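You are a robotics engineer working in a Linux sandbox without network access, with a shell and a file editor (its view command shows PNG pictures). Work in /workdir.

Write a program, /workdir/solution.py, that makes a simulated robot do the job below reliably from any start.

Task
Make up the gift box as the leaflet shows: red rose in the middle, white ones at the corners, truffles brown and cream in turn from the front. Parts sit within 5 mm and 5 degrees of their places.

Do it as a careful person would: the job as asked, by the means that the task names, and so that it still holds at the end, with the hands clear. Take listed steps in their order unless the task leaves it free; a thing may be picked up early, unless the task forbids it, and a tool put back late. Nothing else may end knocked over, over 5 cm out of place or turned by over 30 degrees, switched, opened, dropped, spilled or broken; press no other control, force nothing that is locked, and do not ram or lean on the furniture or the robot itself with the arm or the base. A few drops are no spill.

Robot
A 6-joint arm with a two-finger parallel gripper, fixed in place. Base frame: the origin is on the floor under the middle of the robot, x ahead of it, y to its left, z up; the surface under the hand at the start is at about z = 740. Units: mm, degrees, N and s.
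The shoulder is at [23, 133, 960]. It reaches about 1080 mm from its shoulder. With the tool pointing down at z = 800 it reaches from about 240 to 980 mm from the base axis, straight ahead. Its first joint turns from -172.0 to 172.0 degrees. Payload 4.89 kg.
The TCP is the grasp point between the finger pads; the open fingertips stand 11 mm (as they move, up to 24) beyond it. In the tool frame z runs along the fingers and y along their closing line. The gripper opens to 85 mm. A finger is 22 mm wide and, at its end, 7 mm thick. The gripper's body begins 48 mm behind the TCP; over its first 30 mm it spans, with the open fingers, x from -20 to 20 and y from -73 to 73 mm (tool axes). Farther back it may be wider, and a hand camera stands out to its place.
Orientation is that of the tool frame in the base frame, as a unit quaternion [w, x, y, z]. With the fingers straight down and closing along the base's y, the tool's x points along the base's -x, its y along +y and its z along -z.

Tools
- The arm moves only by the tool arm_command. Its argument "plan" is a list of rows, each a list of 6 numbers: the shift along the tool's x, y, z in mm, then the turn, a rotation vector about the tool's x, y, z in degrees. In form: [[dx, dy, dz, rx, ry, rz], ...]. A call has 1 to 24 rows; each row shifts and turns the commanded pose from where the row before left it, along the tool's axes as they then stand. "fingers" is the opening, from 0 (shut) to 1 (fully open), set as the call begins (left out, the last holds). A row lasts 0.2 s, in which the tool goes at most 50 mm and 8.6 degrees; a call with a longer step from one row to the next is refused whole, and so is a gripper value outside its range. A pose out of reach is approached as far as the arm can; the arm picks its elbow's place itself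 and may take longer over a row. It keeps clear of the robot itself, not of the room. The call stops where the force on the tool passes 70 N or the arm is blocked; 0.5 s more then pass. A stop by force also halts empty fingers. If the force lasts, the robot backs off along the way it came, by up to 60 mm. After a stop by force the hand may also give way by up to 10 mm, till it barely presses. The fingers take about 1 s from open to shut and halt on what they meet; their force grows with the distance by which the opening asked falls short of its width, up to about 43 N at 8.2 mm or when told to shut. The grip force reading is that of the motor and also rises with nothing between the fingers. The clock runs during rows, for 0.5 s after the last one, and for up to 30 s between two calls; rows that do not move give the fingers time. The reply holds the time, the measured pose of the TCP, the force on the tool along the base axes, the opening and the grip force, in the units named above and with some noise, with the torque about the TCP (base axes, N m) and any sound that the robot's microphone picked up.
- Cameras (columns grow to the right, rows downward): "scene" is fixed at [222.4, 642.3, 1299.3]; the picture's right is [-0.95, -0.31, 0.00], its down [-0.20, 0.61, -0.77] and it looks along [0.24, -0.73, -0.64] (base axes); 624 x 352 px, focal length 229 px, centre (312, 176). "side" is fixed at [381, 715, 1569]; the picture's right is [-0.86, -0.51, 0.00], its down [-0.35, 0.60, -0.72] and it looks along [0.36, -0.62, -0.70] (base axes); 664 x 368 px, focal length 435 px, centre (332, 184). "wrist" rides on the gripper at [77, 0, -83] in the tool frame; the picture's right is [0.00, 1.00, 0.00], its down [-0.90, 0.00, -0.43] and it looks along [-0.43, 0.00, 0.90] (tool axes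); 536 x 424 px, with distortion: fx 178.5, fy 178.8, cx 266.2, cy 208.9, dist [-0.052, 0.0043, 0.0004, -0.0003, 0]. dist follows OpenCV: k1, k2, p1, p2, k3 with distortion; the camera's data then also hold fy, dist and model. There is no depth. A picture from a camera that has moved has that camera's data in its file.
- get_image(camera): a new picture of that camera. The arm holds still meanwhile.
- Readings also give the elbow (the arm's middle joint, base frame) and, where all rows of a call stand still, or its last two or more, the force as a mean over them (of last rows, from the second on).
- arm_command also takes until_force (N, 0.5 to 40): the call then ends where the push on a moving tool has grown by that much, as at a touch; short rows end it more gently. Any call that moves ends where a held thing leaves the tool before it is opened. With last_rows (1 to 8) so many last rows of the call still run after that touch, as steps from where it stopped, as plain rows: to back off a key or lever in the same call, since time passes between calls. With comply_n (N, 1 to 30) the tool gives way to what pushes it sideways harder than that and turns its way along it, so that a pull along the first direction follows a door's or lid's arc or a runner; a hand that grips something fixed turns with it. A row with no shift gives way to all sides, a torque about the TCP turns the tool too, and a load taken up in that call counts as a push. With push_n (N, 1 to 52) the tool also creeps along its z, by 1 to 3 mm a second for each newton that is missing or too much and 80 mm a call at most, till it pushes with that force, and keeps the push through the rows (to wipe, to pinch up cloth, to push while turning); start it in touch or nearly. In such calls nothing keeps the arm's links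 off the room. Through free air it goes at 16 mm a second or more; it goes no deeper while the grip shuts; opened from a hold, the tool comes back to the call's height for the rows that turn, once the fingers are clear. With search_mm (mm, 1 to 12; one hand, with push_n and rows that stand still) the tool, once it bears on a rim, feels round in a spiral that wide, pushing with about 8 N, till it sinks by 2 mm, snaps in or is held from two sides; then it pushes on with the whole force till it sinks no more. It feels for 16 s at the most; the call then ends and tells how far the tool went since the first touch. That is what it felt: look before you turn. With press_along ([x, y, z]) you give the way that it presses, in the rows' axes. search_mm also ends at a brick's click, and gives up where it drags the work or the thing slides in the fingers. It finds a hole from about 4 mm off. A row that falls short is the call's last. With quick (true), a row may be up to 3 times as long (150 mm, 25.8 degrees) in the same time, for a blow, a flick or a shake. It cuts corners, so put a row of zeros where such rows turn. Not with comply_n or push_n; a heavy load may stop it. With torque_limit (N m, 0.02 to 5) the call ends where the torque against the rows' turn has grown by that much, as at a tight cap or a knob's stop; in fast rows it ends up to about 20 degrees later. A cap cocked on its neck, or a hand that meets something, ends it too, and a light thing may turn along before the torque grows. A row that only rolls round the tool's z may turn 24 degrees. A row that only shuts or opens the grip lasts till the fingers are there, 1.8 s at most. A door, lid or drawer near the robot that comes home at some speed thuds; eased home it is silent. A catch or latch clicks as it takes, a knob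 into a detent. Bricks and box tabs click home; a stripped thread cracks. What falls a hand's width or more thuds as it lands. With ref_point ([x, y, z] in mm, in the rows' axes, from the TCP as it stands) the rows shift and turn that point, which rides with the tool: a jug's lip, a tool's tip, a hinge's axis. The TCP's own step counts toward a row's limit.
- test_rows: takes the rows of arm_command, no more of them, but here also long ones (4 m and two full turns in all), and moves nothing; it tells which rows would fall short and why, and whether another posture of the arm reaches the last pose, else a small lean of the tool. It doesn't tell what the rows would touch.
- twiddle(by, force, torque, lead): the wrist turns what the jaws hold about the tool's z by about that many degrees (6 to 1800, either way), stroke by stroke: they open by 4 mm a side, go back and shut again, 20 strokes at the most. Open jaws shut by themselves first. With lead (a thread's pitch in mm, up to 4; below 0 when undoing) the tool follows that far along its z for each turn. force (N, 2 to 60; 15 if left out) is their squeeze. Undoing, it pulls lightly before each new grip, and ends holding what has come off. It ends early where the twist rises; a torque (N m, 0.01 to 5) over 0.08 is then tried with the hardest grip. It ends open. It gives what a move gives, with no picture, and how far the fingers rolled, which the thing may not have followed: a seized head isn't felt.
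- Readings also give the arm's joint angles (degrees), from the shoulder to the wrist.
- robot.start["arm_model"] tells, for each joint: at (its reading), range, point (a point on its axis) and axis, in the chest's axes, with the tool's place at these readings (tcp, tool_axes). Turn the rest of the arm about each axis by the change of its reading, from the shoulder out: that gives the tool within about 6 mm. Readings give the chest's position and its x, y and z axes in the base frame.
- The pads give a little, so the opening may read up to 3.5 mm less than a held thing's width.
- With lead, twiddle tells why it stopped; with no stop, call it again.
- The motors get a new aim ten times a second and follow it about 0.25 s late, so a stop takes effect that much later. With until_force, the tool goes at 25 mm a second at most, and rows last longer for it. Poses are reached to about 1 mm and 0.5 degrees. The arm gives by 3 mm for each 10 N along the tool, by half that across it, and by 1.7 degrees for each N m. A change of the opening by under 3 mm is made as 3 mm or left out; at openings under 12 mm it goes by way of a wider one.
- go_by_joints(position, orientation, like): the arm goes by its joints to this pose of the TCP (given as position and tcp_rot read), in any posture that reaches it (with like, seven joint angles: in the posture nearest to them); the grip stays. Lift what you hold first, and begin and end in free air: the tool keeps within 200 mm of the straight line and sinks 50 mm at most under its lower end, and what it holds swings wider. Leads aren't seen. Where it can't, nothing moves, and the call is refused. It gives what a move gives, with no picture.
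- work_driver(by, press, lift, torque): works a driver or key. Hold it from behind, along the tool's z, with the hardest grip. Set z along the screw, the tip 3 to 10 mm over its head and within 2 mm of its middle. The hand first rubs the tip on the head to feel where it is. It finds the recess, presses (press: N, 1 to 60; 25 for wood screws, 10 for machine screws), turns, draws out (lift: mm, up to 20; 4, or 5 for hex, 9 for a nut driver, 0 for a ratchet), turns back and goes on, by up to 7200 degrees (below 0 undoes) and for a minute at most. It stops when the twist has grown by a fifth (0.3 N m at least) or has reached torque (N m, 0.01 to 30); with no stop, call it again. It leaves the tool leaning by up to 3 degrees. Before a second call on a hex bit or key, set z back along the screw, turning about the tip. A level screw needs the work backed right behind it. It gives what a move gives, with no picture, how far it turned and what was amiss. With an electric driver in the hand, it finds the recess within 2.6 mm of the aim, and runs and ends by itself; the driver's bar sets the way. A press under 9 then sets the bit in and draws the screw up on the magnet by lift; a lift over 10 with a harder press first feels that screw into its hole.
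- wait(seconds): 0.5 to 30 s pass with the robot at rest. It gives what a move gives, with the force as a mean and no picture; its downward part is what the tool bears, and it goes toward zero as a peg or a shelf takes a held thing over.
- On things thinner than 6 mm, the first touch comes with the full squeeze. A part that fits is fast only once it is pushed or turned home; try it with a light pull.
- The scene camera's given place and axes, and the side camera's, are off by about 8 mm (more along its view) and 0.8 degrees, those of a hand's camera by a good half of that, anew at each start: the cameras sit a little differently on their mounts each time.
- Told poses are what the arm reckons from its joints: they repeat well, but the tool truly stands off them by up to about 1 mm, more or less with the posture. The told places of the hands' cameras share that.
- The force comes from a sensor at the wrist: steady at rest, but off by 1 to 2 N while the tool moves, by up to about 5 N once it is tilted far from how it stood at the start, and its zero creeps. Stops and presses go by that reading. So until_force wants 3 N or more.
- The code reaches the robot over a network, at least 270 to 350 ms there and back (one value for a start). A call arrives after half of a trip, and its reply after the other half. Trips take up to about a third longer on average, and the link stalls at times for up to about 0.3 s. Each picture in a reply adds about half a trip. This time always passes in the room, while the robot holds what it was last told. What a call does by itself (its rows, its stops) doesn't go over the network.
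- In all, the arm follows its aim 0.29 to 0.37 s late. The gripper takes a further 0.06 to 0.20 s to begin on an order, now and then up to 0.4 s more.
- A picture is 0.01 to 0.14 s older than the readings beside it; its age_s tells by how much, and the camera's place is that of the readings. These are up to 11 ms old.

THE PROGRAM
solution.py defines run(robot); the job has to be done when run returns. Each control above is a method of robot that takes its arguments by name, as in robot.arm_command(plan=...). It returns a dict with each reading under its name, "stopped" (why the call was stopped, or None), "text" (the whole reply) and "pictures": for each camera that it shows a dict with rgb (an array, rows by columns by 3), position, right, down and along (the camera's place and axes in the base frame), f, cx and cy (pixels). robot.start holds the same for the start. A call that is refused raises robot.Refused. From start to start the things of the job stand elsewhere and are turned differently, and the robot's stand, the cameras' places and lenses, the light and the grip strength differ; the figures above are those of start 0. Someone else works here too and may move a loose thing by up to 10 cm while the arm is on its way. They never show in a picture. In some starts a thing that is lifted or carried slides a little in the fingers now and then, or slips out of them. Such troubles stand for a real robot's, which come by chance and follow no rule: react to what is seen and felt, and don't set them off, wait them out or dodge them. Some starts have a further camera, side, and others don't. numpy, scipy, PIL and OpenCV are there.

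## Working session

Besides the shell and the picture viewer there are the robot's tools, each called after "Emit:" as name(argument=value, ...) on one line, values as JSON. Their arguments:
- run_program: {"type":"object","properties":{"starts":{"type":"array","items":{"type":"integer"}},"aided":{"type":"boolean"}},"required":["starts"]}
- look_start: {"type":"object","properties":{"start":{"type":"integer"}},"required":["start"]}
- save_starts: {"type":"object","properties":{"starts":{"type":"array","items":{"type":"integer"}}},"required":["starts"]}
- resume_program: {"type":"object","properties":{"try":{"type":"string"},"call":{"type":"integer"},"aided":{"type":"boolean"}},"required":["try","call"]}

Start 0 reads:
time: 0.0
position: [542.6, 271.9, 1083.0]
tcp_rot: [0.001, -0.001, 1.0, 0.0]
wrist_force: [0.0, 0.0, 0.0]
moment: [0.0, 0.0, 0.0]
finger_gap: 85.2
grasp_force: 0.0
joint angles: [15.4, 6.7, 0.0, 91.7, 98.5, 90.0, 15.3]
elbow: [106.0, 20.0, 1382.0]
chest position: [0.1, -0.0, 960.1]
chest axes: [[1.0, 0.0, 0.0], [0.0, 1.0, 0.0], [0.0, 0.0, 1.0]]
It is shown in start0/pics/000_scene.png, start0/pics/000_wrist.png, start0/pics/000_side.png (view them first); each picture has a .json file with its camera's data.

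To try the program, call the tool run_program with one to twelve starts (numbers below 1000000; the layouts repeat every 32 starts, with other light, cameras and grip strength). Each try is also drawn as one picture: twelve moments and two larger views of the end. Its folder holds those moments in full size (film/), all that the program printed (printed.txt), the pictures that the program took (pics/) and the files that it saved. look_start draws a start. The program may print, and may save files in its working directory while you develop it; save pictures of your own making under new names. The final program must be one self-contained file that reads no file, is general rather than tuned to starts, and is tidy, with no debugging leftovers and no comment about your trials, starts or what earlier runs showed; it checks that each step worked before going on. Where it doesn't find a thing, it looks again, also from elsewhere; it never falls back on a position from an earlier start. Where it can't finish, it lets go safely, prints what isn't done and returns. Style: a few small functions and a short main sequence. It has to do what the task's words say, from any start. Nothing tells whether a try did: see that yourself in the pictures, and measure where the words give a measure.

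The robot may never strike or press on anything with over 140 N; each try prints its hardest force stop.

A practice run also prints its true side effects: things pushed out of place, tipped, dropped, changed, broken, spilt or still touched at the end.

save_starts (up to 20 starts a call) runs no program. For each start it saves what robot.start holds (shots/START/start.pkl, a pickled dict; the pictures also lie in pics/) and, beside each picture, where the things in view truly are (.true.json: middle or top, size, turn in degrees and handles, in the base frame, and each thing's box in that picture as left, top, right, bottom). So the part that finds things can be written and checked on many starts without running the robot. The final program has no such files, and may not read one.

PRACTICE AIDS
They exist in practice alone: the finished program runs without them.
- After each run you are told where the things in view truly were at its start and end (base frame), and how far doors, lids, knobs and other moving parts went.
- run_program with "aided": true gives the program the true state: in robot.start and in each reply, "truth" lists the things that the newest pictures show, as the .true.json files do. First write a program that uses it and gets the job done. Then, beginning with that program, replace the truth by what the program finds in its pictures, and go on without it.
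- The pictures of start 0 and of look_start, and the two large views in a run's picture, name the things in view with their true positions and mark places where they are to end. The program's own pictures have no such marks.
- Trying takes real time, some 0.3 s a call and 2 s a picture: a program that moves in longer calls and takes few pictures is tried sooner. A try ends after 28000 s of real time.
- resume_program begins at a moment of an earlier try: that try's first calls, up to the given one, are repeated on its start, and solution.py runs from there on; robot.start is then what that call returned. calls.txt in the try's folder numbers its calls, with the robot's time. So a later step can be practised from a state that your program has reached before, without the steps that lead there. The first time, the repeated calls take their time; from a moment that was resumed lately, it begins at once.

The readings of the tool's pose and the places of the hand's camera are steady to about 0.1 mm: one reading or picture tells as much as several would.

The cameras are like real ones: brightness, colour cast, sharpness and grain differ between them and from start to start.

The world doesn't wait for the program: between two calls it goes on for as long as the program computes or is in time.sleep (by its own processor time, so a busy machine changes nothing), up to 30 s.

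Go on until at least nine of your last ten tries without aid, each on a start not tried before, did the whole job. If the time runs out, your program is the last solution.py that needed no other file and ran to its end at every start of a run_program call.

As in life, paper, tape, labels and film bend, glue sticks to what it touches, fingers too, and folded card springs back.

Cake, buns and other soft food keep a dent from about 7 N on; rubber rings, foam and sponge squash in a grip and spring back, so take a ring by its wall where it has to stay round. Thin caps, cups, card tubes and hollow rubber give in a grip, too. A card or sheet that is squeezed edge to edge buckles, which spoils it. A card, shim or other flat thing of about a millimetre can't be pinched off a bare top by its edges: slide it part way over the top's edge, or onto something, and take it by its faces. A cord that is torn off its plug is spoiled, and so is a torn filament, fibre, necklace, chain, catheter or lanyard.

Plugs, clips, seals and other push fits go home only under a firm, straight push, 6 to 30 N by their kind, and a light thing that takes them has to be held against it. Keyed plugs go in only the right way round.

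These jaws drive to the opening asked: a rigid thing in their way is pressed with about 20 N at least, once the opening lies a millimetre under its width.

```bash
cd /workdir; ls -laR . | head -50; cat start0/pics/*.json; nproc; free -g; python3 -V; pip list 2>/dev/null
```

```text
.:
total 16
drwxr-xr-x  4 agent agent 4096 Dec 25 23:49 .
drwxr-xr-x 22 root  root  4096 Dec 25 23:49 ..
drwxr-xr-x  2 agent agent 4096 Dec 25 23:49 pics
drwxr-xr-x  3 agent agent 4096 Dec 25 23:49 start0

./pics:
total 8
drwxr-xr-x 2 agent agent 4096 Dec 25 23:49 .
drwxr-xr-x 4 agent agent 4096 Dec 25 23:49 ..

./start0:
total 12
drwxr-xr-x 3 agent agent 4096 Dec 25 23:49 .
drwxr-xr-x 4 agent agent 4096 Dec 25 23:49 ..
drwxr-xr-x 2 agent agent 4096 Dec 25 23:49 pics

./start0/pics:
total 1112
drwxr-xr-x 2 agent agent   4096 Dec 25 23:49 .
drwxr-xr-x 3 agent agent   4096 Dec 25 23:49 ..
-rw-r--r-- 1 agent agent    197 Jan  1  1970 000_scene.json
-rw-r--r-- 1 agent agent 353554 Jan  1  1970 000_scene.png
-rw-r--r-- 1 agent agent    197 Jan  1  1970 000_side.json
-rw-r--r-- 1 agent agent 378405 Jan  1  1970 000_side.png
-rw-r--r-- 1 agent agent    270 Jan  1  1970 000_wrist.json
-rw-r--r-- 1 agent agent 379741 Jan  1  1970 000_wrist.png
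{"position": [222.4, 642.3, 1299.3], "right": [-0.9516, -0.3075, 0.0], "down": [-0.1966, 0.6083, -0.7689], "along": [0.2364, -0.7317, -0.6393], "f": 228.9, "cx": 312.0, "cy": 176.0, "age_s": 0.048}{"position": [381.0, 715.0, 1569.0], "right": [-0.8627, -0.5056, 0.0], "down": [-0.3517, 0.6002, -0.7184], "along": [0.3632, -0.6198, -0.6956], "f": 434.7, "cx": 332.0, "cy": 184.0, "age_s": 0.025}{"position": [465.2, 270.7, 1165.3], "right": [-0.002, 1.0, 0.0005], "down": [0.9026, 0.0016, 0.4305], "along": [0.4305, 0.0014, -0.9026], "f": 178.5, "cx": 266.2, "cy": 208.9, "fy": 178.8, "dist": [-0.052, 0.0043, 0.0004, -0.0003, 0], "model": "radial", "age_s": 0.033}2
               total        used        free      shared  buff/cache   available
Mem:               3           0           3           0           0           3
Swap:              0           0           0
Python 3.13.15
```

View /workdir/start0/pics/000_scene.png

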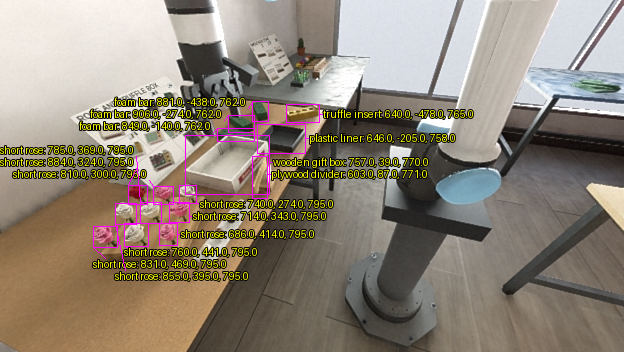

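View /workdir/start0/pics/000_wrist.png

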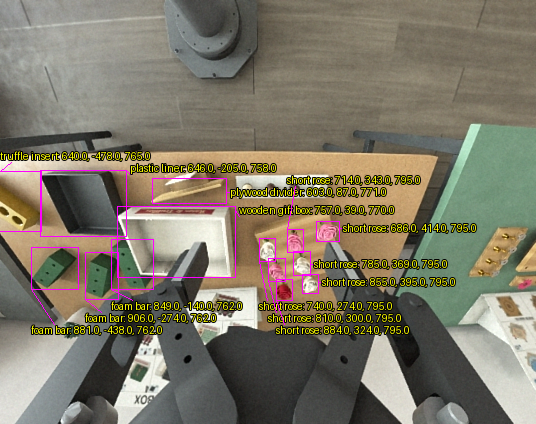

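View /workdir/start0/pics/000_side.png

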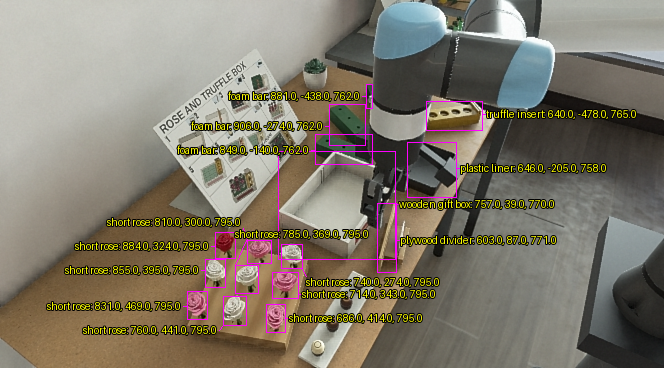

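Emit:
save_starts(starts=[0,1,2,3,4,5,6,7,8,9,10,11,12,13,14,15])

```text
shots/0: start.pkl, pics/000_scene.true.json, pics/000_wrist.true.json, pics/000_side.true.json
shots/1: start.pkl, pics/000_scene.true.json, pics/000_wrist.true.json, pics/000_side.true.json
shots/2: start.pkl, pics/000_scene.true.json, pics/000_wrist.true.json, pics/000_side.true.json
shots/3: start.pkl, pics/000_scene.true.json, pics/000_wrist.true.json, pics/000_side.true.json
shots/4: start.pkl, pics/000_scene.true.json, pics/000_wrist.true.json, pics/000_side.true.json
shots/5: start.pkl, pics/000_scene.true.json, pics/000_wrist.true.json, pics/000_side.true.json
shots/6: start.pkl, pics/000_scene.true.json, pics/000_wrist.true.json, pics/000_side.true.json
shots/7: start.pkl, pics/000_scene.true.json, pics/000_wrist.true.json, pics/000_side.true.json
shots/8: start.pkl, pics/000_scene.true.json, pics/000_wrist.true.json, pics/000_side.true.json
shots/9: start.pkl, pics/000_scene.true.json, pics/000_wrist.true.json, pics/000_side.true.json
shots/10: start.pkl, pics/000_scene.true.json, pics/000_wrist.true.json, pics/000_side.true.json
shots/11: start.pkl, pics/000_scene.true.json, pics/000_wrist.true.json, pics/000_side.true.json
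shots/12: start.pkl, pics/000_scene.true.json, pics/000_wrist.true.json, pics/000_side.true.json
shots/13: start.pkl, pics/000_scene.true.json, pics/000_wrist.true.json, pics/000_side.true.json
shots/14: start.pkl, pics/000_scene.true.json, pics/000_wrist.true.json, pics/000_side.true.json
shots/15: start.pkl, pics/000_scene.true.json, pics/000_wrist.true.json, pics/000_side.true.json
```

Emit:
look_start(start=1)

```text
time: 0.0
position: [391.6, 273.8, 990.6]
tcp_rot: [-0.001, -0.001, 1.0, 0.0]
wrist_force: [0.0, 0.0, 0.0]
moment: [0.0, 0.0, 0.0]
finger_gap: 85.1
grasp_force: 0.2
joint angles: [21.3, -7.3, 0.0, 119.5, 112.2, 90.0, 21.2]
elbow: [7.1, -13.0, 1382.1]
chest position: [-0.0, -0.1, 960.1]
chest axes: [[1.0, 0.0004, 0.0], [-0.0004, 1.0, 0.0], [0.0, 0.0, 1.0]]
pictures: runs/002_start1/pics/000_scene.png, runs/002_start1/pics/000_wrist.png, runs/002_start1/pics/000_side.png
```

```bash
cd /workdir; ls -R shots/0 runs; cat shots/0/pics/000_wrist.true.json; echo; cat shots/0/pics/000_side.true.json; python3 -c "
import pickle
d=pickle.load(open('shots/0/start.pkl','rb'))
for k,v in d.items():
    if k!='pictures': print(k,':',v)
for k,v in d['pictures'].items(): print(k,{a:(b if a!='rgb' else b.shape) for a,b in v.items()})
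"; python3 -c "
import cv2,scipy,numpy,PIL; print(cv2.__version__,scipy.__version__,numpy.__version__,PIL.__version__)"; python3 -c "import torch"; python3 -c "import sklearn"; python3 -c "import matplotlib"; which gcc cc g++
```

```text
runs:
002_start1

runs/002_start1:
pics

runs/002_start1/pics:
000_scene.json
000_scene.png
000_side.json
000_side.png
000_wrist.json
000_wrist.png

shots/0:
pics
start.pkl

shots/0/pics:
000_scene.json
000_scene.png
000_scene.true.json
000_side.json
000_side.png
000_side.true.json
000_wrist.json
000_wrist.png
000_wrist.true.json
{"time_s": 0.0, "things": [{"name": "wooden gift box", "centre": [757.0, 39.0, 770.0], "size": [268.0, 194.0, 60.0], "yaw": -90.0, "tilt": 0, "foot_top_z": [740.0, 800.0], "box": [117, 206, 235, 277]}, {"name": "plywood divider", "centre": [603.0, 87.0, 771.0], "size": [6.0, 175.0, 50.0], "yaw": 14.0, "tilt": 0, "foot_top_z": [746.0, 796.0], "box": [152, 178, 226, 203]}, {"name": "plastic liner", "centre": [646.0, -205.0, 758.0], "size": [168.0, 174.0, 36.0], "yaw": -91.0, "tilt": 0, "foot_top_z": [740.0, 776.0], "box": [40, 170, 126, 236]}, {"name": "foam bar", "centre": [849.0, -140.0, 762.0], "size": [159.0, 54.0, 44.0], "yaw": -1.0, "tilt": 0, "foot_top_z": [740.0, 784.0], "box": [111, 239, 153, 289]}, {"name": "foam bar", "centre": [906.0, -274.0, 762.0], "size": [159.0, 54.0, 44.0], "yaw": -30.0, "tilt": 0, "foot_top_z": [740.0, 784.0], "box": [85, 252, 118, 299]}, {"name": "foam bar", "centre": [881.0, -438.0, 762.0], "size": [159.0, 54.0, 44.0], "yaw": -51.0, "tilt": 0, "foot_top_z": [740.0, 784.0], "box": [31, 247, 78, 289]}, {"name": "short rose", "centre": [760.0, 441.0, 795.0], "size": [50.0, 38.0, 98.0], "yaw": -70.0, "tilt": 2, "foot_top_z": [745.0, 845.0]}, {"name": "short rose", "centre": [831.0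, 469.0, 795.0], "size": [52.0, 37.0, 98.0], "yaw": -30.0, "tilt": 2, "foot_top_z": [745.0, 845.0]}, {"name": "short rose", "centre": [740.0, 274.0, 795.0], "size": [50.0, 38.0, 98.0], "yaw": 10.0, "tilt": 3, "foot_top_z": [745.0, 845.0], "box": [259, 238, 275, 261]}, {"name": "short rose", "centre": [810.0, 300.0, 795.0], "size": [52.0, 37.0, 98.0], "yaw": 50.0, "tilt": 2, "foot_top_z": [745.0, 845.0], "box": [268, 258, 285, 281]}, {"name": "short rose", "centre": [884.0, 324.0, 795.0], "size": [47.0, 37.0, 97.0], "yaw": 90.0, "tilt": 3, "foot_top_z": [745.0, 844.0], "box": [276, 279, 292, 300]}, {"name": "short rose", "centre": [686.0, 414.0, 795.0], "size": [52.0, 37.0, 98.0], "yaw": 130.0, "tilt": 2, "foot_top_z": [745.0, 845.0], "box": [316, 221, 339, 241]}, {"name": "short rose", "centre": [855.0, 395.0, 795.0], "size": [50.0, 38.0, 98.0], "yaw": 170.0, "tilt": 3, "foot_top_z": [745.0, 845.0], "box": [302, 274, 318, 293]}, {"name": "short rose", "centre": [714.0, 343.0, 795.0], "size": [52.0, 37.0, 98.0], "yaw": -150.0, "tilt": 2, "foot_top_z": [745.0, 845.0], "box": [287, 229, 303, 252]}, {"name": "short rose", "centre": [785.0, 369.0, 795.0], "size": [50.0, 38.0, 98.0], "yaw": -110.0, "tilt": 2, "foot_top_z": [745.0, 845.0], "box": [293, 251, 310, 275]}, {"name": "truffle insert", "centre": [640.0, -478.0, 765.0], "size": [57.0, 174.0, 50.0], "yaw": 133.0, "tilt": 0, "foot_top_z": [740.0, 790.0], "box": [-18, 171, 41, 231]}]}
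{"time_s": 0.0, "things": [{"name": "wooden gift box", "centre": [757.0, 39.0, 770.0], "size": [268.0, 194.0, 60.0], "yaw": -90.0, "tilt": 0, "foot_top_z": [740.0, 800.0], "box": [278, 151, 395, 259]}, {"name": "plywood divider", "centre": [603.0, 87.0, 771.0], "size": [6.0, 175.0, 50.0], "yaw": 14.0, "tilt": 0, "foot_top_z": [746.0, 796.0], "box": [377, 203, 396, 272]}, {"name": "plastic liner", "centre": [646.0, -205.0, 758.0], "size": [168.0, 174.0, 36.0], "yaw": -91.0, "tilt": 0, "foot_top_z": [740.0, 776.0], "box": [407, 142, 456, 197]}, {"name": "foam bar", "centre": [849.0, -140.0, 762.0], "size": [159.0, 54.0, 44.0], "yaw": -1.0, "tilt": 0, "foot_top_z": [740.0, 784.0], "box": [315, 134, 372, 164]}, {"name": "foam bar", "centre": [906.0, -274.0, 762.0], "size": [159.0, 54.0, 44.0], "yaw": -30.0, "tilt": 0, "foot_top_z": [740.0, 784.0], "box": [329, 104, 365, 145]}, {"name": "foam bar", "centre": [881.0, -438.0, 762.0], "size": [159.0, 54.0, 44.0], "yaw": -51.0, "tilt": 0, "foot_top_z": [740.0, 784.0], "box": [366, 84, 372, 108]}, {"name": "short rose", "centre": [760.0, 441.0, 795.0], "size": [50.0, 38.0, 98.0], "yaw": -70.0, "tilt": 2, "foot_top_z": [745.0, 845.0], "box": [223, 296, 246, 325]}, {"name": "short rose", "centre": [831.0, 469.0, 795.0], "size": [52.0, 37.0, 98.0], "yaw": -30.0, "tilt": 2, "foot_top_z": [745.0, 845.0], "box": [187, 291, 207, 319]}, {"name": "short rose", "centre": [740.0, 274.0, 795.0], "size": [50.0, 38.0, 98.0], "yaw": 10.0, "tilt": 3, "foot_top_z": [745.0, 845.0], "box": [281, 244, 302, 268]}, {"name": "short rose", "centre": [810.0, 300.0, 795.0], "size": [52.0, 37.0, 98.0], "yaw": 50.0, "tilt": 2, "foot_top_z": [745.0, 845.0], "box": [247, 240, 271, 263]}, {"name": "short rose", "centre": [884.0, 324.0, 795.0], "size": [47.0, 37.0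, 97.0], "yaw": 90.0, "tilt": 3, "foot_top_z": [745.0, 844.0], "box": [215, 232, 235, 258]}, {"name": "short rose", "centre": [686.0, 414.0, 795.0], "size": [52.0, 37.0, 98.0], "yaw": 130.0, "tilt": 2, "foot_top_z": [745.0, 845.0], "box": [266, 304, 285, 332]}, {"name": "short rose", "centre": [855.0, 395.0, 795.0], "size": [50.0, 38.0, 98.0], "yaw": 170.0, "tilt": 3, "foot_top_z": [745.0, 845.0], "box": [205, 259, 225, 287]}, {"name": "short rose", "centre": [714.0, 343.0, 795.0], "size": [52.0, 37.0, 98.0], "yaw": -150.0, "tilt": 2, "foot_top_z": [745.0, 845.0], "box": [272, 272, 298, 298]}, {"name": "short rose", "centre": [785.0, 369.0, 795.0], "size": [50.0, 38.0, 98.0], "yaw": -110.0, "tilt": 2, "foot_top_z": [745.0, 845.0], "box": [235, 265, 258, 293]}, {"name": "truffle insert", "centre": [640.0, -478.0, 765.0], "size": [57.0, 174.0, 50.0], "yaw": 133.0, "tilt": 0, "foot_top_z": [740.0, 790.0], "box": [426, 101, 482, 130]}]}stopped : None
text : time: 0.0
position: [542.6, 271.9, 1083.0]
tcp_rot: [0.001, -0.001, 1.0, 0.0]
wrist_force: [0.0, 0.0, 0.0]
moment: [0.0, 0.0, 0.0]
finger_gap: 85.2
grasp_force: 0.0
joint angles: [15.4, 6.7, 0.0, 91.7, 98.5, 90.0, 15.3]
elbow: [106.0, 20.0, 1382.0]
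chest position: [0.1, -0.0, 960.1]
chest axes: [[1.0, 0.0, 0.0], [0.0, 1.0, 0.0], [0.0, 0.0, 1.0]]
time : 0.0
position : [542.6, 271.9, 1083.0]
tcp_rot : [0.001, -0.001, 1.0, 0.0]
wrist_force : [0.0, 0.0, 0.0]
moment : [0.0, 0.0, 0.0]
finger_gap : 85.2
grasp_force : 0.0
joint angles : [15.4, 6.7, 0.0, 91.7, 98.5, 90.0, 15.3]
elbow : [106.0, 20.0, 1382.0]
chest position : [0.1, -0.0, 960.1]
chest axes : [[1.0, 0.0, 0.0], [0.0, 1.0, 0.0], [0.0, 0.0, 1.0]]
arm_model : {'at': [15.41, 6.68, 0.0, 91.72, 98.48, 90.03, 15.33], 'range': [[-170.0, 170.0], [-95.0, 112.0], [0.0, 0.0], [2.0, 164.0], [-66.0, 273.0], [-170.0, 170.0], [-175.0, 175.0]], 'point': [[60.0, 0.0, 0.0], [23.3, 133.0, 0.0], [23.3, 133.0, 0.0], [105.8, 19.9, 422.1], [479.7, 122.9, 364.9], [445.9, 245.3, 364.9], [542.5, 271.9, 265.0]], 'axis': [[0.0, 0.0, 1.0], [-0.2657, 0.9641, 0.0], [0.0, 0.0, 0.0], [-0.2657, 0.9641, 0.0], [0.2657, -0.9641, 0.0], [-0.9641, -0.2657, -0.0015], [0.0016, -0.0002, -1.0]], 'slides': [False, False, False, False, False, False, False], 'tcp': [542.7, 271.9, 123.0], 'tool_axes': [[-1.0, -0.0012, -0.0016], [-0.0012, 1.0, -0.0002], [0.0016, -0.0002, -1.0]]}
scene {'position': array([ 222.4,  642.3, 1299.3]), 'right': array([-0.9516, -0.3075,  0.    ]), 'down': array([-0.1966,  0.6083, -0.7689]), 'along': array([ 0.2364, -0.7317, -0.6393]), 'f': 228.9, 'cx': 312.0, 'cy': 176.0, 'age_s': 0.048, 'rgb': (352, 624, 3)}
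wrist {'position': array([ 465.2,  270.7, 1165.3]), 'right': array([-2.e-03,  1.e+00,  5.e-04]), 'down': array([0.9026, 0.0016, 0.4305]), 'along': array([ 0.4305,  0.0014, -0.9026]), 'f': 178.5, 'cx': 266.2, 'cy': 208.9, 'fy': 178.8, 'dist': array([-0.052 ,  0.0043,  0.0004, -0.0003,  0.    ]), 'model': 'radial', 'age_s': 0.033, 'rgb': (424, 536, 3)}
side {'position': array([ 381.,  715., 1569.]), 'right': array([-0.8627, -0.5056,  0.    ]), 'down': array([-0.3517,  0.6002, -0.7184]), 'along': array([ 0.3632, -0.6198, -0.6956]), 'f': 434.7, 'cx': 332.0, 'cy': 184.0, 'age_s': 0.025, 'rgb': (368, 664, 3)}
4.12.0 1.16.1 2.3.5 12.3.0Traceback (most recent call last):
  File "<string>", line 1, in <module>
    import torch
ModuleNotFoundError: No module named 'torch'
Traceback (most recent call last):
  File "<string>", line 1, in <module>
    import sklearn
ModuleNotFoundError: No module named 'sklearn'
Traceback (most recent call last):
  File "<string>", line 1, in <module>
    import matplotlib
ModuleNotFoundError: No module named 'matplotlib'
which: no gcc in (/usr/local/sbin:/usr/local/bin:/usr/sbin:/usr/bin:/sbin:/bin)
which: no cc in (/usr/local/sbin:/usr/local/bin:/usr/sbin:/usr/bin:/sbin:/bin)
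which: no g++ in (/usr/local/sbin:/usr/local/bin:/usr/sbin:/usr/bin:/sbin:/bin)
```

View /workdir/runs/002_start1/pics/000_side.png

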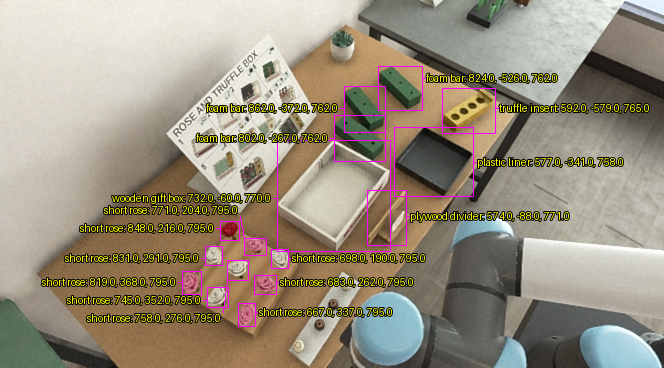

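View /workdir/runs/002_start1/pics/000_wrist.png

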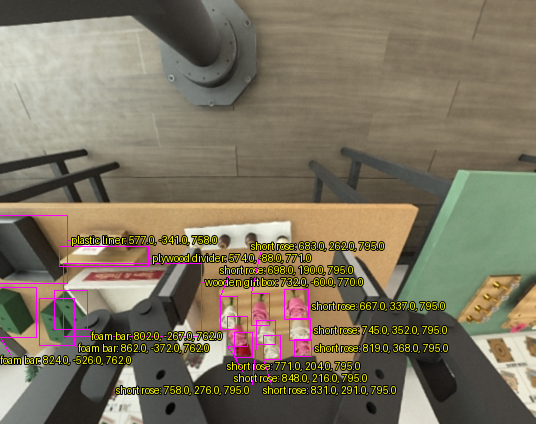

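```bash
cd /workdir; mkdir -p dev tmp; cat > dev/mont.py <<'E'
import sys,cv2,numpy as np
def mont(ims,cols,out,scale=1,labels=None):
    h=max(i.shape[0] for i in ims); w=max(i.shape[1] for i in ims)
    rows=(len(ims)+cols-1)//cols
    M=np.zeros((rows*h,cols*w,3),np.uint8)
    for k,i in enumerate(ims):
        if i.ndim==2: i=cv2.cvtColor(i,cv2.COLOR_GRAY2BGR)
        i=i.copy()
        if labels: cv2.putText(i,str(labels[k]),(4,16),0,0.55,(0,255,255),2)
        r,c=divmod(k,cols); M[r*h:r*h+i.shape[0],c*w:c*w+i.shape[1]]=i
    if scale!=1: M=cv2.resize(M,None,fx=scale,fy=scale,interpolation=cv2.INTER_AREA if scale<1 else cv2.INTER_CUBIC)
    cv2.imwrite(out,M)
if __name__=='__main__':
    out=sys.argv[1]; cols=int(sys.argv[2]); sc=float(sys.argv[3])
    mont([cv2.imread(f) for f in sys.argv[4:]],cols,out,sc,[f.split('/')[1][-8:]+' '+f.split('/')[-1][:-4] for f in sys.argv[4:]])
E
python3 dev/mont.py tmp/m.png 3 1 $(for i in 0 1 2 3 4 5 6 7 8 9 10 11; do echo shots/$i/pics/000_side.png; done)
python3 - <<'E'
import json,pickle
for s in range(16):
    d=pickle.load(open(f'/workdir/shots/{s}/start.pkl','rb'))
    print(s,d['position'],d['chest position'],{k:(v['rgb'].shape[:2],v['f'],list(v['position'].round().astype(int).tolist())) for k,v in d['pictures'].items()})
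    seen={}
    for c in ['scene','side','wrist']:
        try: t=json.load(open(f'/workdir/shots/{s}/pics/000_{c}.true.json'))
        except: continue
        for th in t['things']: seen[(th['name'],tuple(th['centre']))]=th
    for k,th in sorted(seen.items()):
        if 'rose' in k[0] : continue
        print('    ',th['name'],th['centre'],th['size'],th['yaw'],th['foot_top_z'])
E
```

```text
0 [542.6, 271.9, 1083.0] [0.1, -0.0, 960.1] {'scene': ((352, 624), 228.9, [222, 642, 1299]), 'wrist': ((424, 536), 178.5, [465, 271, 1165]), 'side': ((368, 664), 434.7, [381, 715, 1569])}
     foam bar [849.0, -140.0, 762.0] [159.0, 54.0, 44.0] -1.0 [740.0, 784.0]
     foam bar [881.0, -438.0, 762.0] [159.0, 54.0, 44.0] -51.0 [740.0, 784.0]
     foam bar [906.0, -274.0, 762.0] [159.0, 54.0, 44.0] -30.0 [740.0, 784.0]
     plastic liner [646.0, -205.0, 758.0] [168.0, 174.0, 36.0] -91.0 [740.0, 776.0]
     plywood divider [603.0, 87.0, 771.0] [6.0, 175.0, 50.0] 14.0 [746.0, 796.0]
     truffle insert [640.0, -478.0, 765.0] [57.0, 174.0, 50.0] 133.0 [740.0, 790.0]
     wooden gift box [757.0, 39.0, 770.0] [268.0, 194.0, 60.0] -90.0 [740.0, 800.0]
1 [391.6, 273.8, 990.6] [-0.0, -0.1, 960.1] {'scene': ((352, 624), 261.6, [223, -644, 1458]), 'wrist': ((424, 536), 178.5, [315, 272, 1073]), 'side': ((368, 664), 400.5, [375, 397, 1748])}
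     foam bar [802.0, -267.0, 762.0] [159.0, 54.0, 44.0] -5.0 [740.0, 784.0]
     foam bar [824.0, -526.0, 762.0] [159.0, 54.0, 44.0] -17.0 [740.0, 784.0]
     foam bar [862.0, -372.0, 762.0] [159.0, 54.0, 44.0] -21.0 [740.0, 784.0]
     plastic liner [577.0, -341.0, 758.0] [168.0, 174.0, 36.0] -89.0 [740.0, 776.0]
     plywood divider [574.0, -88.0, 771.0] [6.0, 175.0, 50.0] 1.0 [746.0, 796.0]
     truffle insert [592.0, -579.0, 765.0] [57.0, 174.0, 50.0] 166.0 [740.0, 790.0]
     wooden gift box [732.0, -60.0, 770.0] [268.0, 194.0, 60.0] -86.0 [740.0, 800.0]
2 [418.0, -254.7, 1052.9] [-0.1, 0.1, 959.8] {'scene': ((352, 624), 259.2, [228, 644, 1301]), 'wrist': ((424, 536), 178.5, [343, -254, 1135]), 'side': ((368, 664), 430.5, [448, 597, 1708])}
     foam bar [850.0, -155.0, 762.0] [159.0, 54.0, 44.0] 0.0 [740.0, 784.0]
     foam bar [857.0, -246.0, 762.0] [159.0, 54.0, 44.0] -2.0 [740.0, 784.0]
     foam bar [1016.0, -376.0, 762.0] [159.0, 54.0, 44.0] 122.0 [740.0, 784.0]
     plastic liner [658.0, -242.0, 758.0] [168.0, 174.0, 36.0] -89.0 [740.0, 776.0]
     plywood divider [614.0, 51.0, 771.0] [6.0, 175.0, 50.0] 9.0 [746.0, 796.0]
     truffle insert [743.0, -457.0, 765.0] [57.0, 174.0, 50.0] -98.0 [740.0, 790.0]
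     wooden gift box [770.0, 48.0, 770.0] [268.0, 194.0, 60.0] -91.0 [740.0, 800.0]
3 [588.2, 150.6, 1061.2] [0.1, 0.1, 960.1] {'scene': ((352, 624), 236.8, [228, -498, 1459]), 'wrist': ((424, 536), 178.5, [511, 148, 1143]), 'side': ((368, 664), 336.4, [246, -683, 1697])}
     foam bar [789.0, -213.0, 762.0] [159.0, 54.0, 44.0] 0.0 [740.0, 784.0]
     foam bar [839.0, -351.0, 762.0] [159.0, 54.0, 44.0] -4.0 [740.0, 784.0]
     foam bar [841.0, -542.0, 762.0] [159.0, 54.0, 44.0] -118.0 [740.0, 784.0]
     plastic liner [585.0, -277.0, 758.0] [168.0, 174.0, 36.0] -95.0 [740.0, 776.0]
     plywood divider [551.0, 16.0, 771.0] [6.0, 175.0, 50.0] -14.0 [746.0, 796.0]
     truffle insert [603.0, -578.0, 765.0] [57.0, 174.0, 50.0] -90.0 [740.0, 790.0]
     wooden gift box [694.0, -20.0, 770.0] [268.0, 194.0, 60.0] -92.0 [740.0, 800.0]
4 [556.5, -68.1, 1069.9] [0.1, -0.1, 960.1] {'scene': ((352, 624), 226.5, [56, -499, 1458]), 'wrist': ((424, 536), 178.5, [478, -69, 1152]), 'side': ((368, 664), 445.1, [361, 721, 1381])}
     foam bar [821.0, -440.0, 762.0] [159.0, 54.0, 44.0] -3.0 [740.0, 784.0]
     foam bar [875.0, -210.0, 762.0] [159.0, 54.0, 44.0] 101.0 [740.0, 784.0]
     foam bar [974.0, -345.0, 762.0] [159.0, 54.0, 44.0] -1.0 [740.0, 784.0]
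     plastic liner [701.0, -211.0, 758.0] [168.0, 174.0, 36.0] -79.0 [740.0, 776.0]
     plywood divider [663.0, -9.0, 771.0] [6.0, 175.0, 50.0] -18.0 [746.0, 796.0]
     truffle insert [702.0, -355.0, 765.0] [57.0, 174.0, 50.0] -90.0 [740.0, 790.0]
     wooden gift box [831.0, 42.0, 770.0] [268.0, 194.0, 60.0] -94.0 [740.0, 800.0]
5 [391.4, 259.3, 1016.0] [0.0, 0.0, 960.0] {'scene': ((352, 624), 188.7, [51, -493, 1458]), 'wrist': ((424, 536), 178.5, [313, 260, 1098]), 'side': ((368, 664), 383.4, [525, 452, 1685])}
     foam bar [769.0, -619.0, 762.0] [159.0, 54.0, 44.0] -91.0 [740.0, 784.0]
     foam bar [868.0, -295.0, 762.0] [159.0, 54.0, 44.0] -13.0 [740.0, 784.0]
     foam bar [874.0, -419.0, 762.0] [159.0, 54.0, 44.0] 0.0 [740.0, 784.0]
     plastic liner [633.0, -374.0, 758.0] [168.0, 174.0, 36.0] -87.0 [740.0, 776.0]
     plywood divider [591.0, -156.0, 771.0] [6.0, 175.0, 50.0] 0.0 [746.0, 796.0]
     truffle insert [627.0, -538.0, 765.0] [57.0, 174.0, 50.0] 82.0 [740.0, 790.0]
     wooden gift box [778.0, -75.0, 770.0] [268.0, 194.0, 60.0] -98.0 [740.0, 800.0]
6 [570.1, -131.6, 1042.8] [-0.0, -0.1, 960.1] {'scene': ((352, 624), 268.2, [58, 498, 1459]), 'wrist': ((424, 536), 178.5, [491, -132, 1125]), 'side': ((368, 664), 505.5, [429, 1128, 2124])}
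     foam bar [782.0, -547.0, 762.0] [159.0, 54.0, 44.0] -157.0 [740.0, 784.0]
     foam bar [810.0, -242.0, 762.0] [159.0, 54.0, 44.0] -2.0 [740.0, 784.0]
     foam bar [821.0, -352.0, 762.0] [159.0, 54.0, 44.0] -13.0 [740.0, 784.0]
     plastic liner [584.0, -305.0, 758.0] [168.0, 174.0, 36.0] -85.0 [740.0, 776.0]
     plywood divider [539.0, -98.0, 771.0] [6.0, 175.0, 50.0] -6.0 [746.0, 796.0]
     truffle insert [600.0, -568.0, 765.0] [57.0, 174.0, 50.0] -153.0 [740.0, 790.0]
     wooden gift box [708.0, -51.0, 770.0] [268.0, 194.0, 60.0] -88.0 [740.0, 800.0]
7 [514.4, -287.0, 1028.6] [0.1, 0.1, 960.0] {'scene': ((352, 624), 290.0, [56, 497, 1458]), 'wrist': ((424, 536), 178.5, [439, -288, 1111]), 'side': ((368, 664), 303.6, [433, 502, 1733])}
     foam bar [827.0, -412.0, 762.0] [159.0, 54.0, 44.0] 92.0 [740.0, 784.0]
     foam bar [890.0, -169.0, 762.0] [159.0, 54.0, 44.0] 4.0 [740.0, 784.0]
     foam bar [944.0, -324.0, 762.0] [159.0, 54.0, 44.0] 124.0 [740.0, 784.0]
     plastic liner [649.0, -248.0, 758.0] [168.0, 174.0, 36.0] -81.0 [740.0, 776.0]
     plywood divider [592.0, 114.0, 771.0] [6.0, 175.0, 50.0] -9.0 [746.0, 796.0]
     truffle insert [635.0, -431.0, 765.0] [57.0, 174.0, 50.0] 113.0 [740.0, 790.0]
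     wooden gift box [774.0, 65.0, 770.0] [268.0, 194.0, 60.0] -102.0 [740.0, 800.0]
8 [409.4, -470.1, 1015.7] [0.0, 0.0, 960.0] {'scene': ((352, 624), 195.3, [401, -650, 1296]), 'wrist': ((424, 536), 178.5, [331, -471, 1098]), 'side': ((368, 664), 505.5, [705, 821, 2024])}
     foam bar [388.0, -950.0, 762.0] [159.0, 54.0, 44.0] 139.0 [740.0, 784.0]
     foam bar [411.0, -809.0, 762.0] [159.0, 54.0, 44.0] -20.0 [740.0, 784.0]
     foam bar [494.0, -720.0, 762.0] [159.0, 54.0, 44.0] -43.0 [740.0, 784.0]
     plastic liner [296.0, -624.0, 758.0] [168.0, 174.0, 36.0] -116.0 [740.0, 776.0]
     plywood divider [496.0, -396.0, 771.0] [6.0, 175.0, 50.0] -69.0 [746.0, 796.0]
     truffle insert [168.0, -874.0, 765.0] [57.0, 174.0, 50.0] -151.0 [740.0, 790.0]
     wooden gift box [609.0, -519.0, 770.0] [268.0, 194.0, 60.0] -128.0 [740.0, 800.0]
9 [567.7, 7.0, 1053.3] [0.1, -0.0, 960.0] {'scene': ((352, 624), 224.2, [57, 643, 1463]), 'wrist': ((424, 536), 178.5, [492, 9, 1135]), 'side': ((368, 664), 505.5, [460, 805, 1850])}
     foam bar [856.0, -289.0, 762.0] [159.0, 54.0, 44.0] 3.0 [740.0, 784.0]
     foam bar [869.0, -586.0, 762.0] [159.0, 54.0, 44.0] 107.0 [740.0, 784.0]
     foam bar [960.0, -423.0, 762.0] [159.0, 54.0, 44.0] 23.0 [740.0, 784.0]
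     plastic liner [670.0, -354.0, 758.0] [168.0, 174.0, 36.0] -92.0 [740.0, 776.0]
     plywood divider [604.0, -75.0, 771.0] [6.0, 175.0, 50.0] 14.0 [746.0, 796.0]
     truffle insert [693.0, -583.0, 765.0] [57.0, 174.0, 50.0] 79.0 [740.0, 790.0]
     wooden gift box [749.0, -88.0, 770.0] [268.0, 194.0, 60.0] -91.0 [740.0, 800.0]
10 [530.4, 141.5, 1051.4] [0.0, -0.1, 960.0] {'scene': ((352, 624), 188.7, [408, -499, 1459]), 'wrist': ((424, 536), 178.5, [453, 143, 1134]), 'side': ((368, 664), 505.5, [222, -1115, 1651])}
     foam bar [839.0, -236.0, 762.0] [159.0, 54.0, 44.0] 8.0 [740.0, 784.0]
     foam bar [931.0, -137.0, 762.0] [159.0, 54.0, 44.0] 3.0 [740.0, 784.0]
     foam bar [947.0, -414.0, 762.0] [159.0, 54.0, 44.0] 40.0 [740.0, 784.0]
     plastic liner [641.0, -218.0, 758.0] [168.0, 174.0, 36.0] -90.0 [740.0, 776.0]
     plywood divider [622.0, 90.0, 771.0] [6.0, 175.0, 50.0] 27.0 [746.0, 796.0]
     truffle insert [700.0, -457.0, 765.0] [57.0, 174.0, 50.0] -12.0 [740.0, 790.0]
     wooden gift box [791.0, 48.0, 770.0] [268.0, 194.0, 60.0] -88.0 [740.0, 800.0]
11 [429.0, -260.0, 1097.3] [-0.1, 0.1, 959.9] {'scene': ((352, 624), 274.9, [402, 493, 1458]), 'wrist': ((424, 536), 178.5, [354, -261, 1179]), 'side': ((368, 664), 392.5, [227, 349, 1764])}
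     foam bar [845.0, -270.0, 762.0] [159.0, 54.0, 44.0] -1.0 [740.0, 784.0]
     foam bar [848.0, -367.0, 762.0] [159.0, 54.0, 44.0] -2.0 [740.0, 784.0]
     foam bar [895.0, -516.0, 762.0] [159.0, 54.0, 44.0] 66.0 [740.0, 784.0]
     plastic liner [653.0, -369.0, 758.0] [168.0, 174.0, 36.0] 9.0 [740.0, 776.0]
     plywood divider [623.0, -160.0, 771.0] [6.0, 175.0, 50.0] 0.0 [746.0, 796.0]
     truffle insert [636.0, -560.0, 765.0] [57.0, 174.0, 50.0] 106.0 [740.0, 790.0]
     wooden gift box [761.0, -65.0, 770.0] [268.0, 194.0, 60.0] -90.0 [740.0, 800.0]
12 [549.5, 112.5, 1054.2] [0.0, 0.0, 959.9] {'scene': ((352, 624), 239.6, [228, 647, 1300]), 'wrist': ((424, 536), 178.5, [471, 112, 1136]), 'side': ((368, 664), 346.7, [427, -650, 1710])}
     foam bar [780.0, -467.0, 762.0] [159.0, 54.0, 44.0] -97.0 [740.0, 784.0]
     foam bar [794.0, -303.0, 762.0] [159.0, 54.0, 44.0] -8.0 [740.0, 784.0]
     foam bar [809.0, -218.0, 762.0] [159.0, 54.0, 44.0] -3.0 [740.0, 784.0]
     plastic liner [578.0, -288.0, 758.0] [168.0, 174.0, 36.0] -93.0 [740.0, 776.0]
     plywood divider [542.0, 92.0, 771.0] [6.0, 175.0, 50.0] -2.0 [746.0, 796.0]
     truffle insert [623.0, -474.0, 765.0] [57.0, 174.0, 50.0] 55.0 [740.0, 790.0]
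     wooden gift box [720.0, -11.0, 770.0] [268.0, 194.0, 60.0] -93.0 [740.0, 800.0]
13 [354.7, 379.6, 1087.9] [-0.2, 0.0, 959.9] {'scene': ((352, 624), 213.3, [224, -495, 1458]), 'wrist': ((424, 536), 178.5, [278, 381, 1170]), 'side': ((368, 664), 352.3, [312, 484, 1711])}
     foam bar [789.0, -251.0, 762.0] [159.0, 54.0, 44.0] -2.0 [740.0, 784.0]
     foam bar [794.0, -377.0, 762.0] [159.0, 54.0, 44.0] -9.0 [740.0, 784.0]
     foam bar [899.0, -519.0, 762.0] [159.0, 54.0, 44.0] -28.0 [740.0, 784.0]
     plastic liner [589.0, -316.0, 758.0] [168.0, 174.0, 36.0] -96.0 [740.0, 776.0]
     plywood divider [593.0, -74.0, 771.0] [6.0, 175.0, 50.0] 6.0 [746.0, 796.0]
     truffle insert [669.0, -558.0, 765.0] [57.0, 174.0, 50.0] 20.0 [740.0, 790.0]
     wooden gift box [736.0, -64.0, 770.0] [268.0, 194.0, 60.0] -87.0 [740.0, 800.0]
14 [428.7, -384.9, 1024.4] [0.0, -0.0, 960.0] {'scene': ((352, 624), 261.4, [401, 642, 1300]), 'wrist': ((424, 536), 178.5, [351, -383, 1106]), 'side': ((368, 664), 505.5, [192, 513, 2057])}
     foam bar [852.0, -276.0, 762.0] [159.0, 54.0, 44.0] -6.0 [740.0, 784.0]
     foam bar [856.0, -373.0, 762.0] [159.0, 54.0, 44.0] 168.0 [740.0, 784.0]
     foam bar [895.0, -514.0, 762.0] [159.0, 54.0, 44.0] 42.0 [740.0, 784.0]
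     plastic liner [637.0, -304.0, 758.0] [168.0, 174.0, 36.0] -90.0 [740.0, 776.0]
     plywood divider [625.0, -57.0, 771.0] [6.0, 175.0, 50.0] 15.0 [746.0, 796.0]
     truffle insert [638.0, -522.0, 765.0] [57.0, 174.0, 50.0] -178.0 [740.0, 790.0]
     wooden gift box [784.0, -59.0, 770.0] [268.0, 194.0, 60.0] -96.0 [740.0, 800.0]
15 [459.6, -290.2, 991.7] [0.0, -0.1, 960.0] {'scene': ((352, 624), 188.7, [228, 499, 1460]), 'wrist': ((424, 536), 178.5, [383, -292, 1074]), 'side': ((368, 664), 505.5, [247, 714, 1981])}
     foam bar [903.0, -200.0, 762.0] [159.0, 54.0, 44.0] -2.0 [740.0, 784.0]
     foam bar [904.0, -284.0, 762.0] [159.0, 54.0, 44.0] -4.0 [740.0, 784.0]
     foam bar [941.0, -503.0, 762.0] [159.0, 54.0, 44.0] 91.0 [740.0, 784.0]
     plastic liner [691.0, -285.0, 758.0] [168.0, 174.0, 36.0] -98.0 [740.0, 776.0]
     plywood divider [677.0, 12.0, 771.0] [6.0, 175.0, 50.0] 13.0 [746.0, 796.0]
     truffle insert [739.0, -495.0, 765.0] [57.0, 174.0, 50.0] -154.0 [740.0, 790.0]
     wooden gift box [851.0, -13.0, 770.0] [268.0, 194.0, 60.0] -87.0 [740.0, 800.0]
```

View /workdir/tmp/m.png

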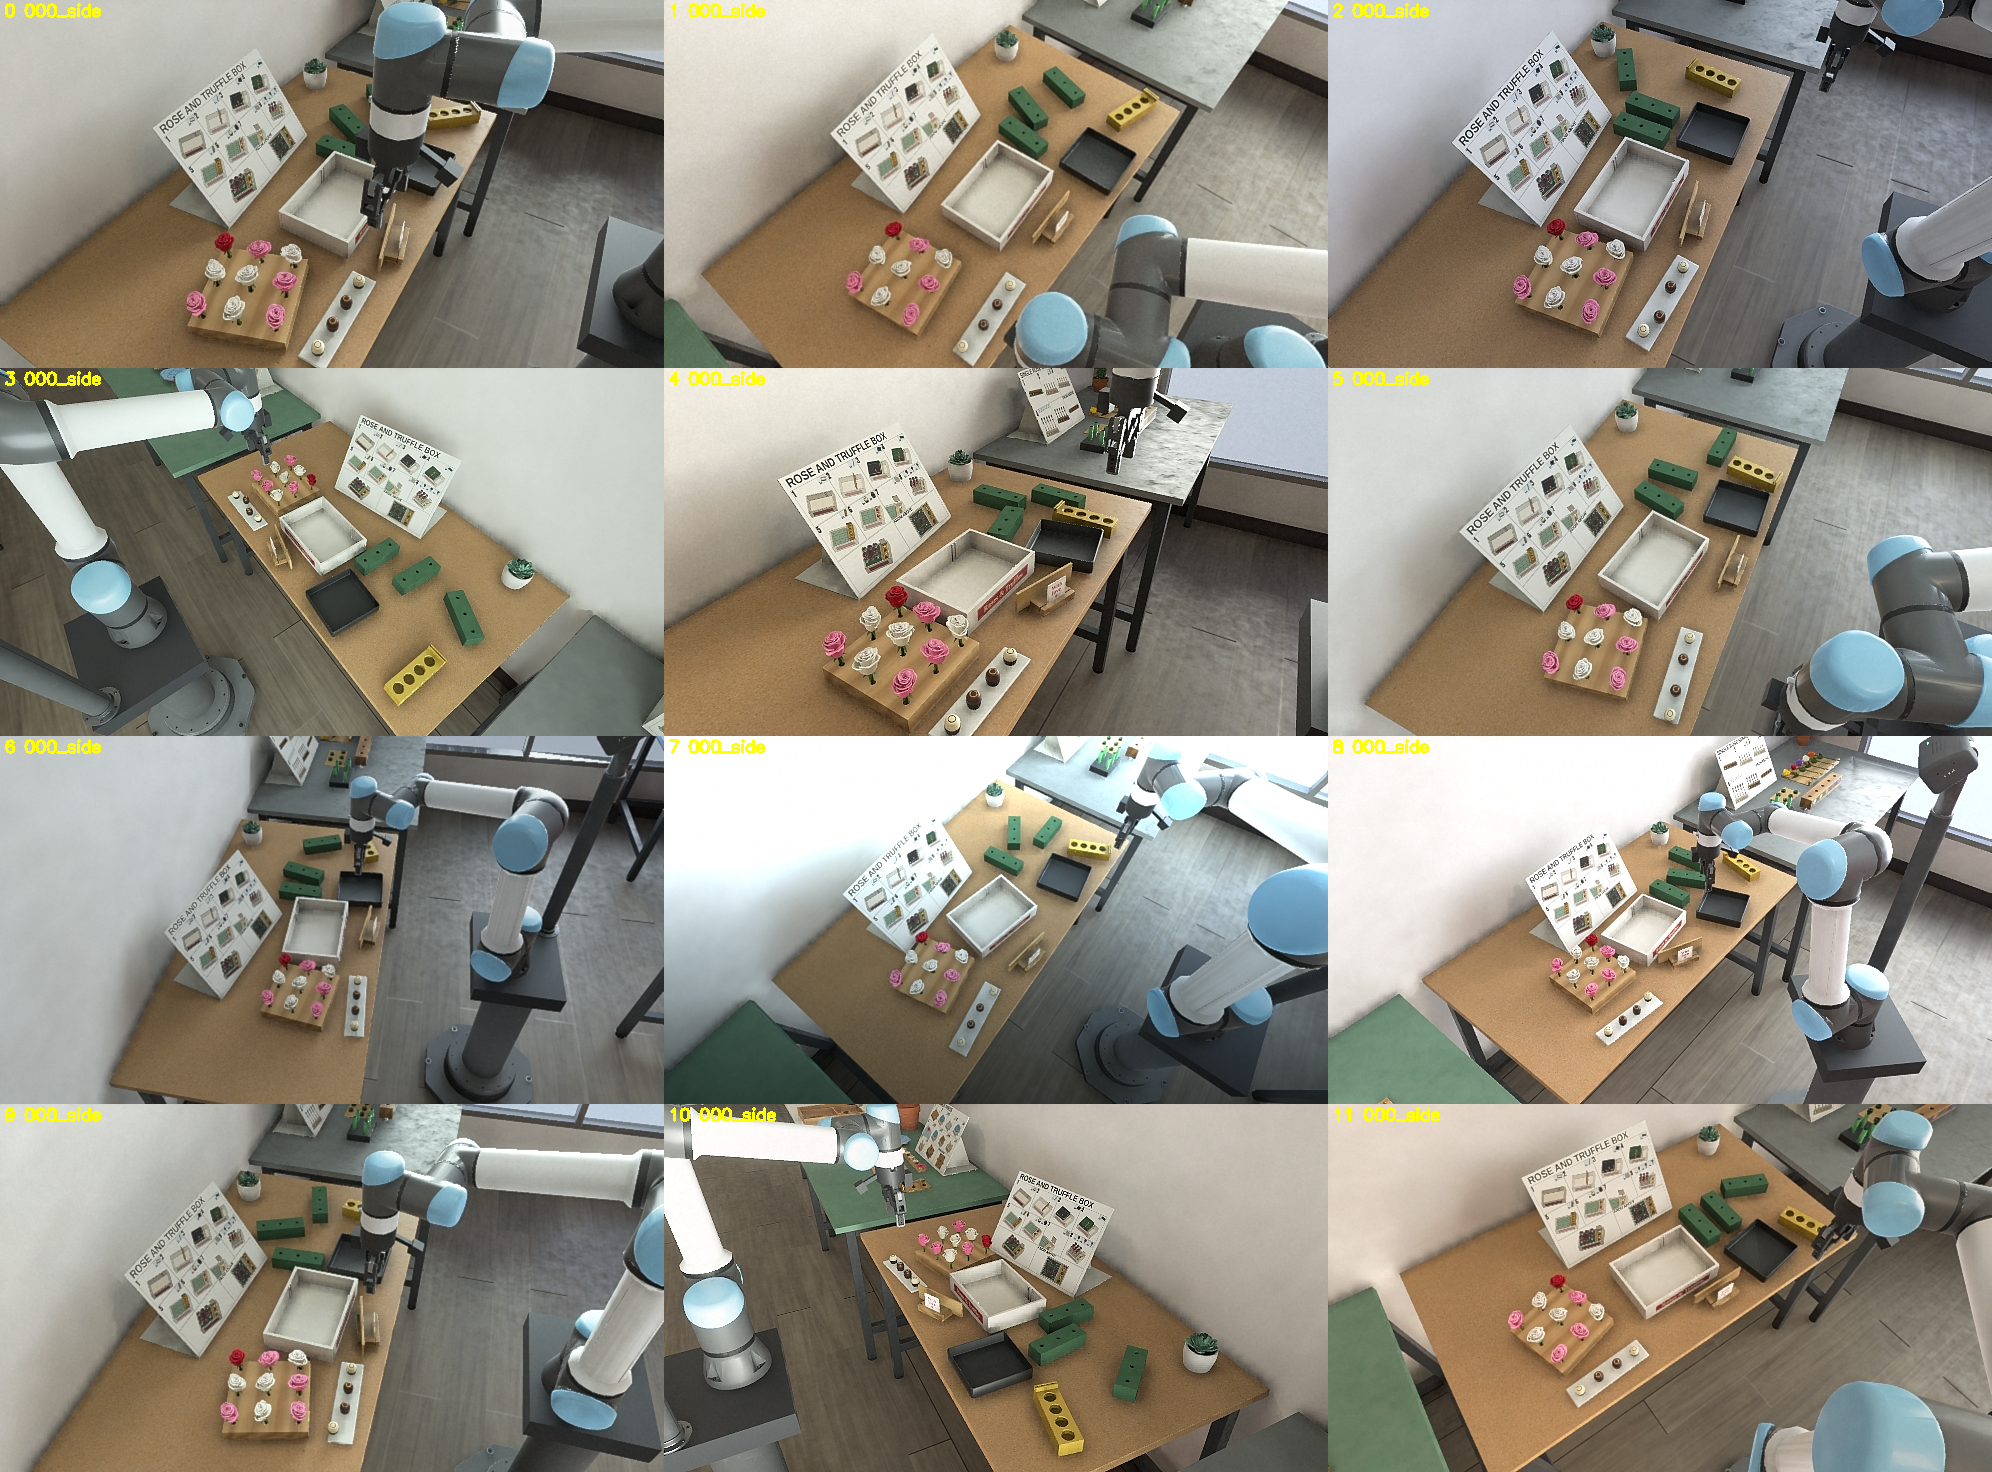

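Emit:
save_starts(starts=[16,17,18,19,20,21,22,23,24,25,26,27,28,29,30,31])

```text
shots/16: start.pkl, pics/000_scene.true.json, pics/000_wrist.true.json, pics/000_side.true.json
shots/17: start.pkl, pics/000_scene.true.json, pics/000_wrist.true.json, pics/000_side.true.json
shots/18: start.pkl, pics/000_scene.true.json, pics/000_wrist.true.json, pics/000_side.true.json
shots/19: start.pkl, pics/000_scene.true.json, pics/000_wrist.true.json, pics/000_side.true.json
shots/20: start.pkl, pics/000_scene.true.json, pics/000_wrist.true.json, pics/000_side.true.json
shots/21: start.pkl, pics/000_scene.true.json, pics/000_wrist.true.json, pics/000_side.true.json
shots/22: start.pkl, pics/000_scene.true.json, pics/000_wrist.true.json, pics/000_side.true.json
shots/23: start.pkl, pics/000_scene.true.json, pics/000_wrist.true.json, pics/000_side.true.json
shots/24: start.pkl, pics/000_scene.true.json, pics/000_wrist.true.json, pics/000_side.true.json
shots/25: start.pkl, pics/000_scene.true.json, pics/000_wrist.true.json, pics/000_side.true.json
shots/26: start.pkl, pics/000_scene.true.json, pics/000_wrist.true.json, pics/000_side.true.json
shots/27: start.pkl, pics/000_scene.true.json, pics/000_wrist.true.json, pics/000_side.true.json
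shots/28: start.pkl, pics/000_scene.true.json, pics/000_wrist.true.json, pics/000_side.true.json
shots/29: start.pkl, pics/000_scene.true.json, pics/000_wrist.true.json, pics/000_side.true.json
shots/30: start.pkl, pics/000_scene.true.json, pics/000_wrist.true.json, pics/000_side.true.json
shots/31: start.pkl, pics/000_scene.true.json, pics/000_wrist.true.json, pics/000_side.true.json
```

```bash
cd /workdir; python3 - <<'E'
import cv2
im=cv2.imread('shots/4/pics/000_side.png')
cv2.imwrite('tmp/a.png',cv2.resize(im[40:368,90:500],None,fx=4,fy=4,interpolation=cv2.INTER_CUBIC))
E
```

```text
(no output)
```

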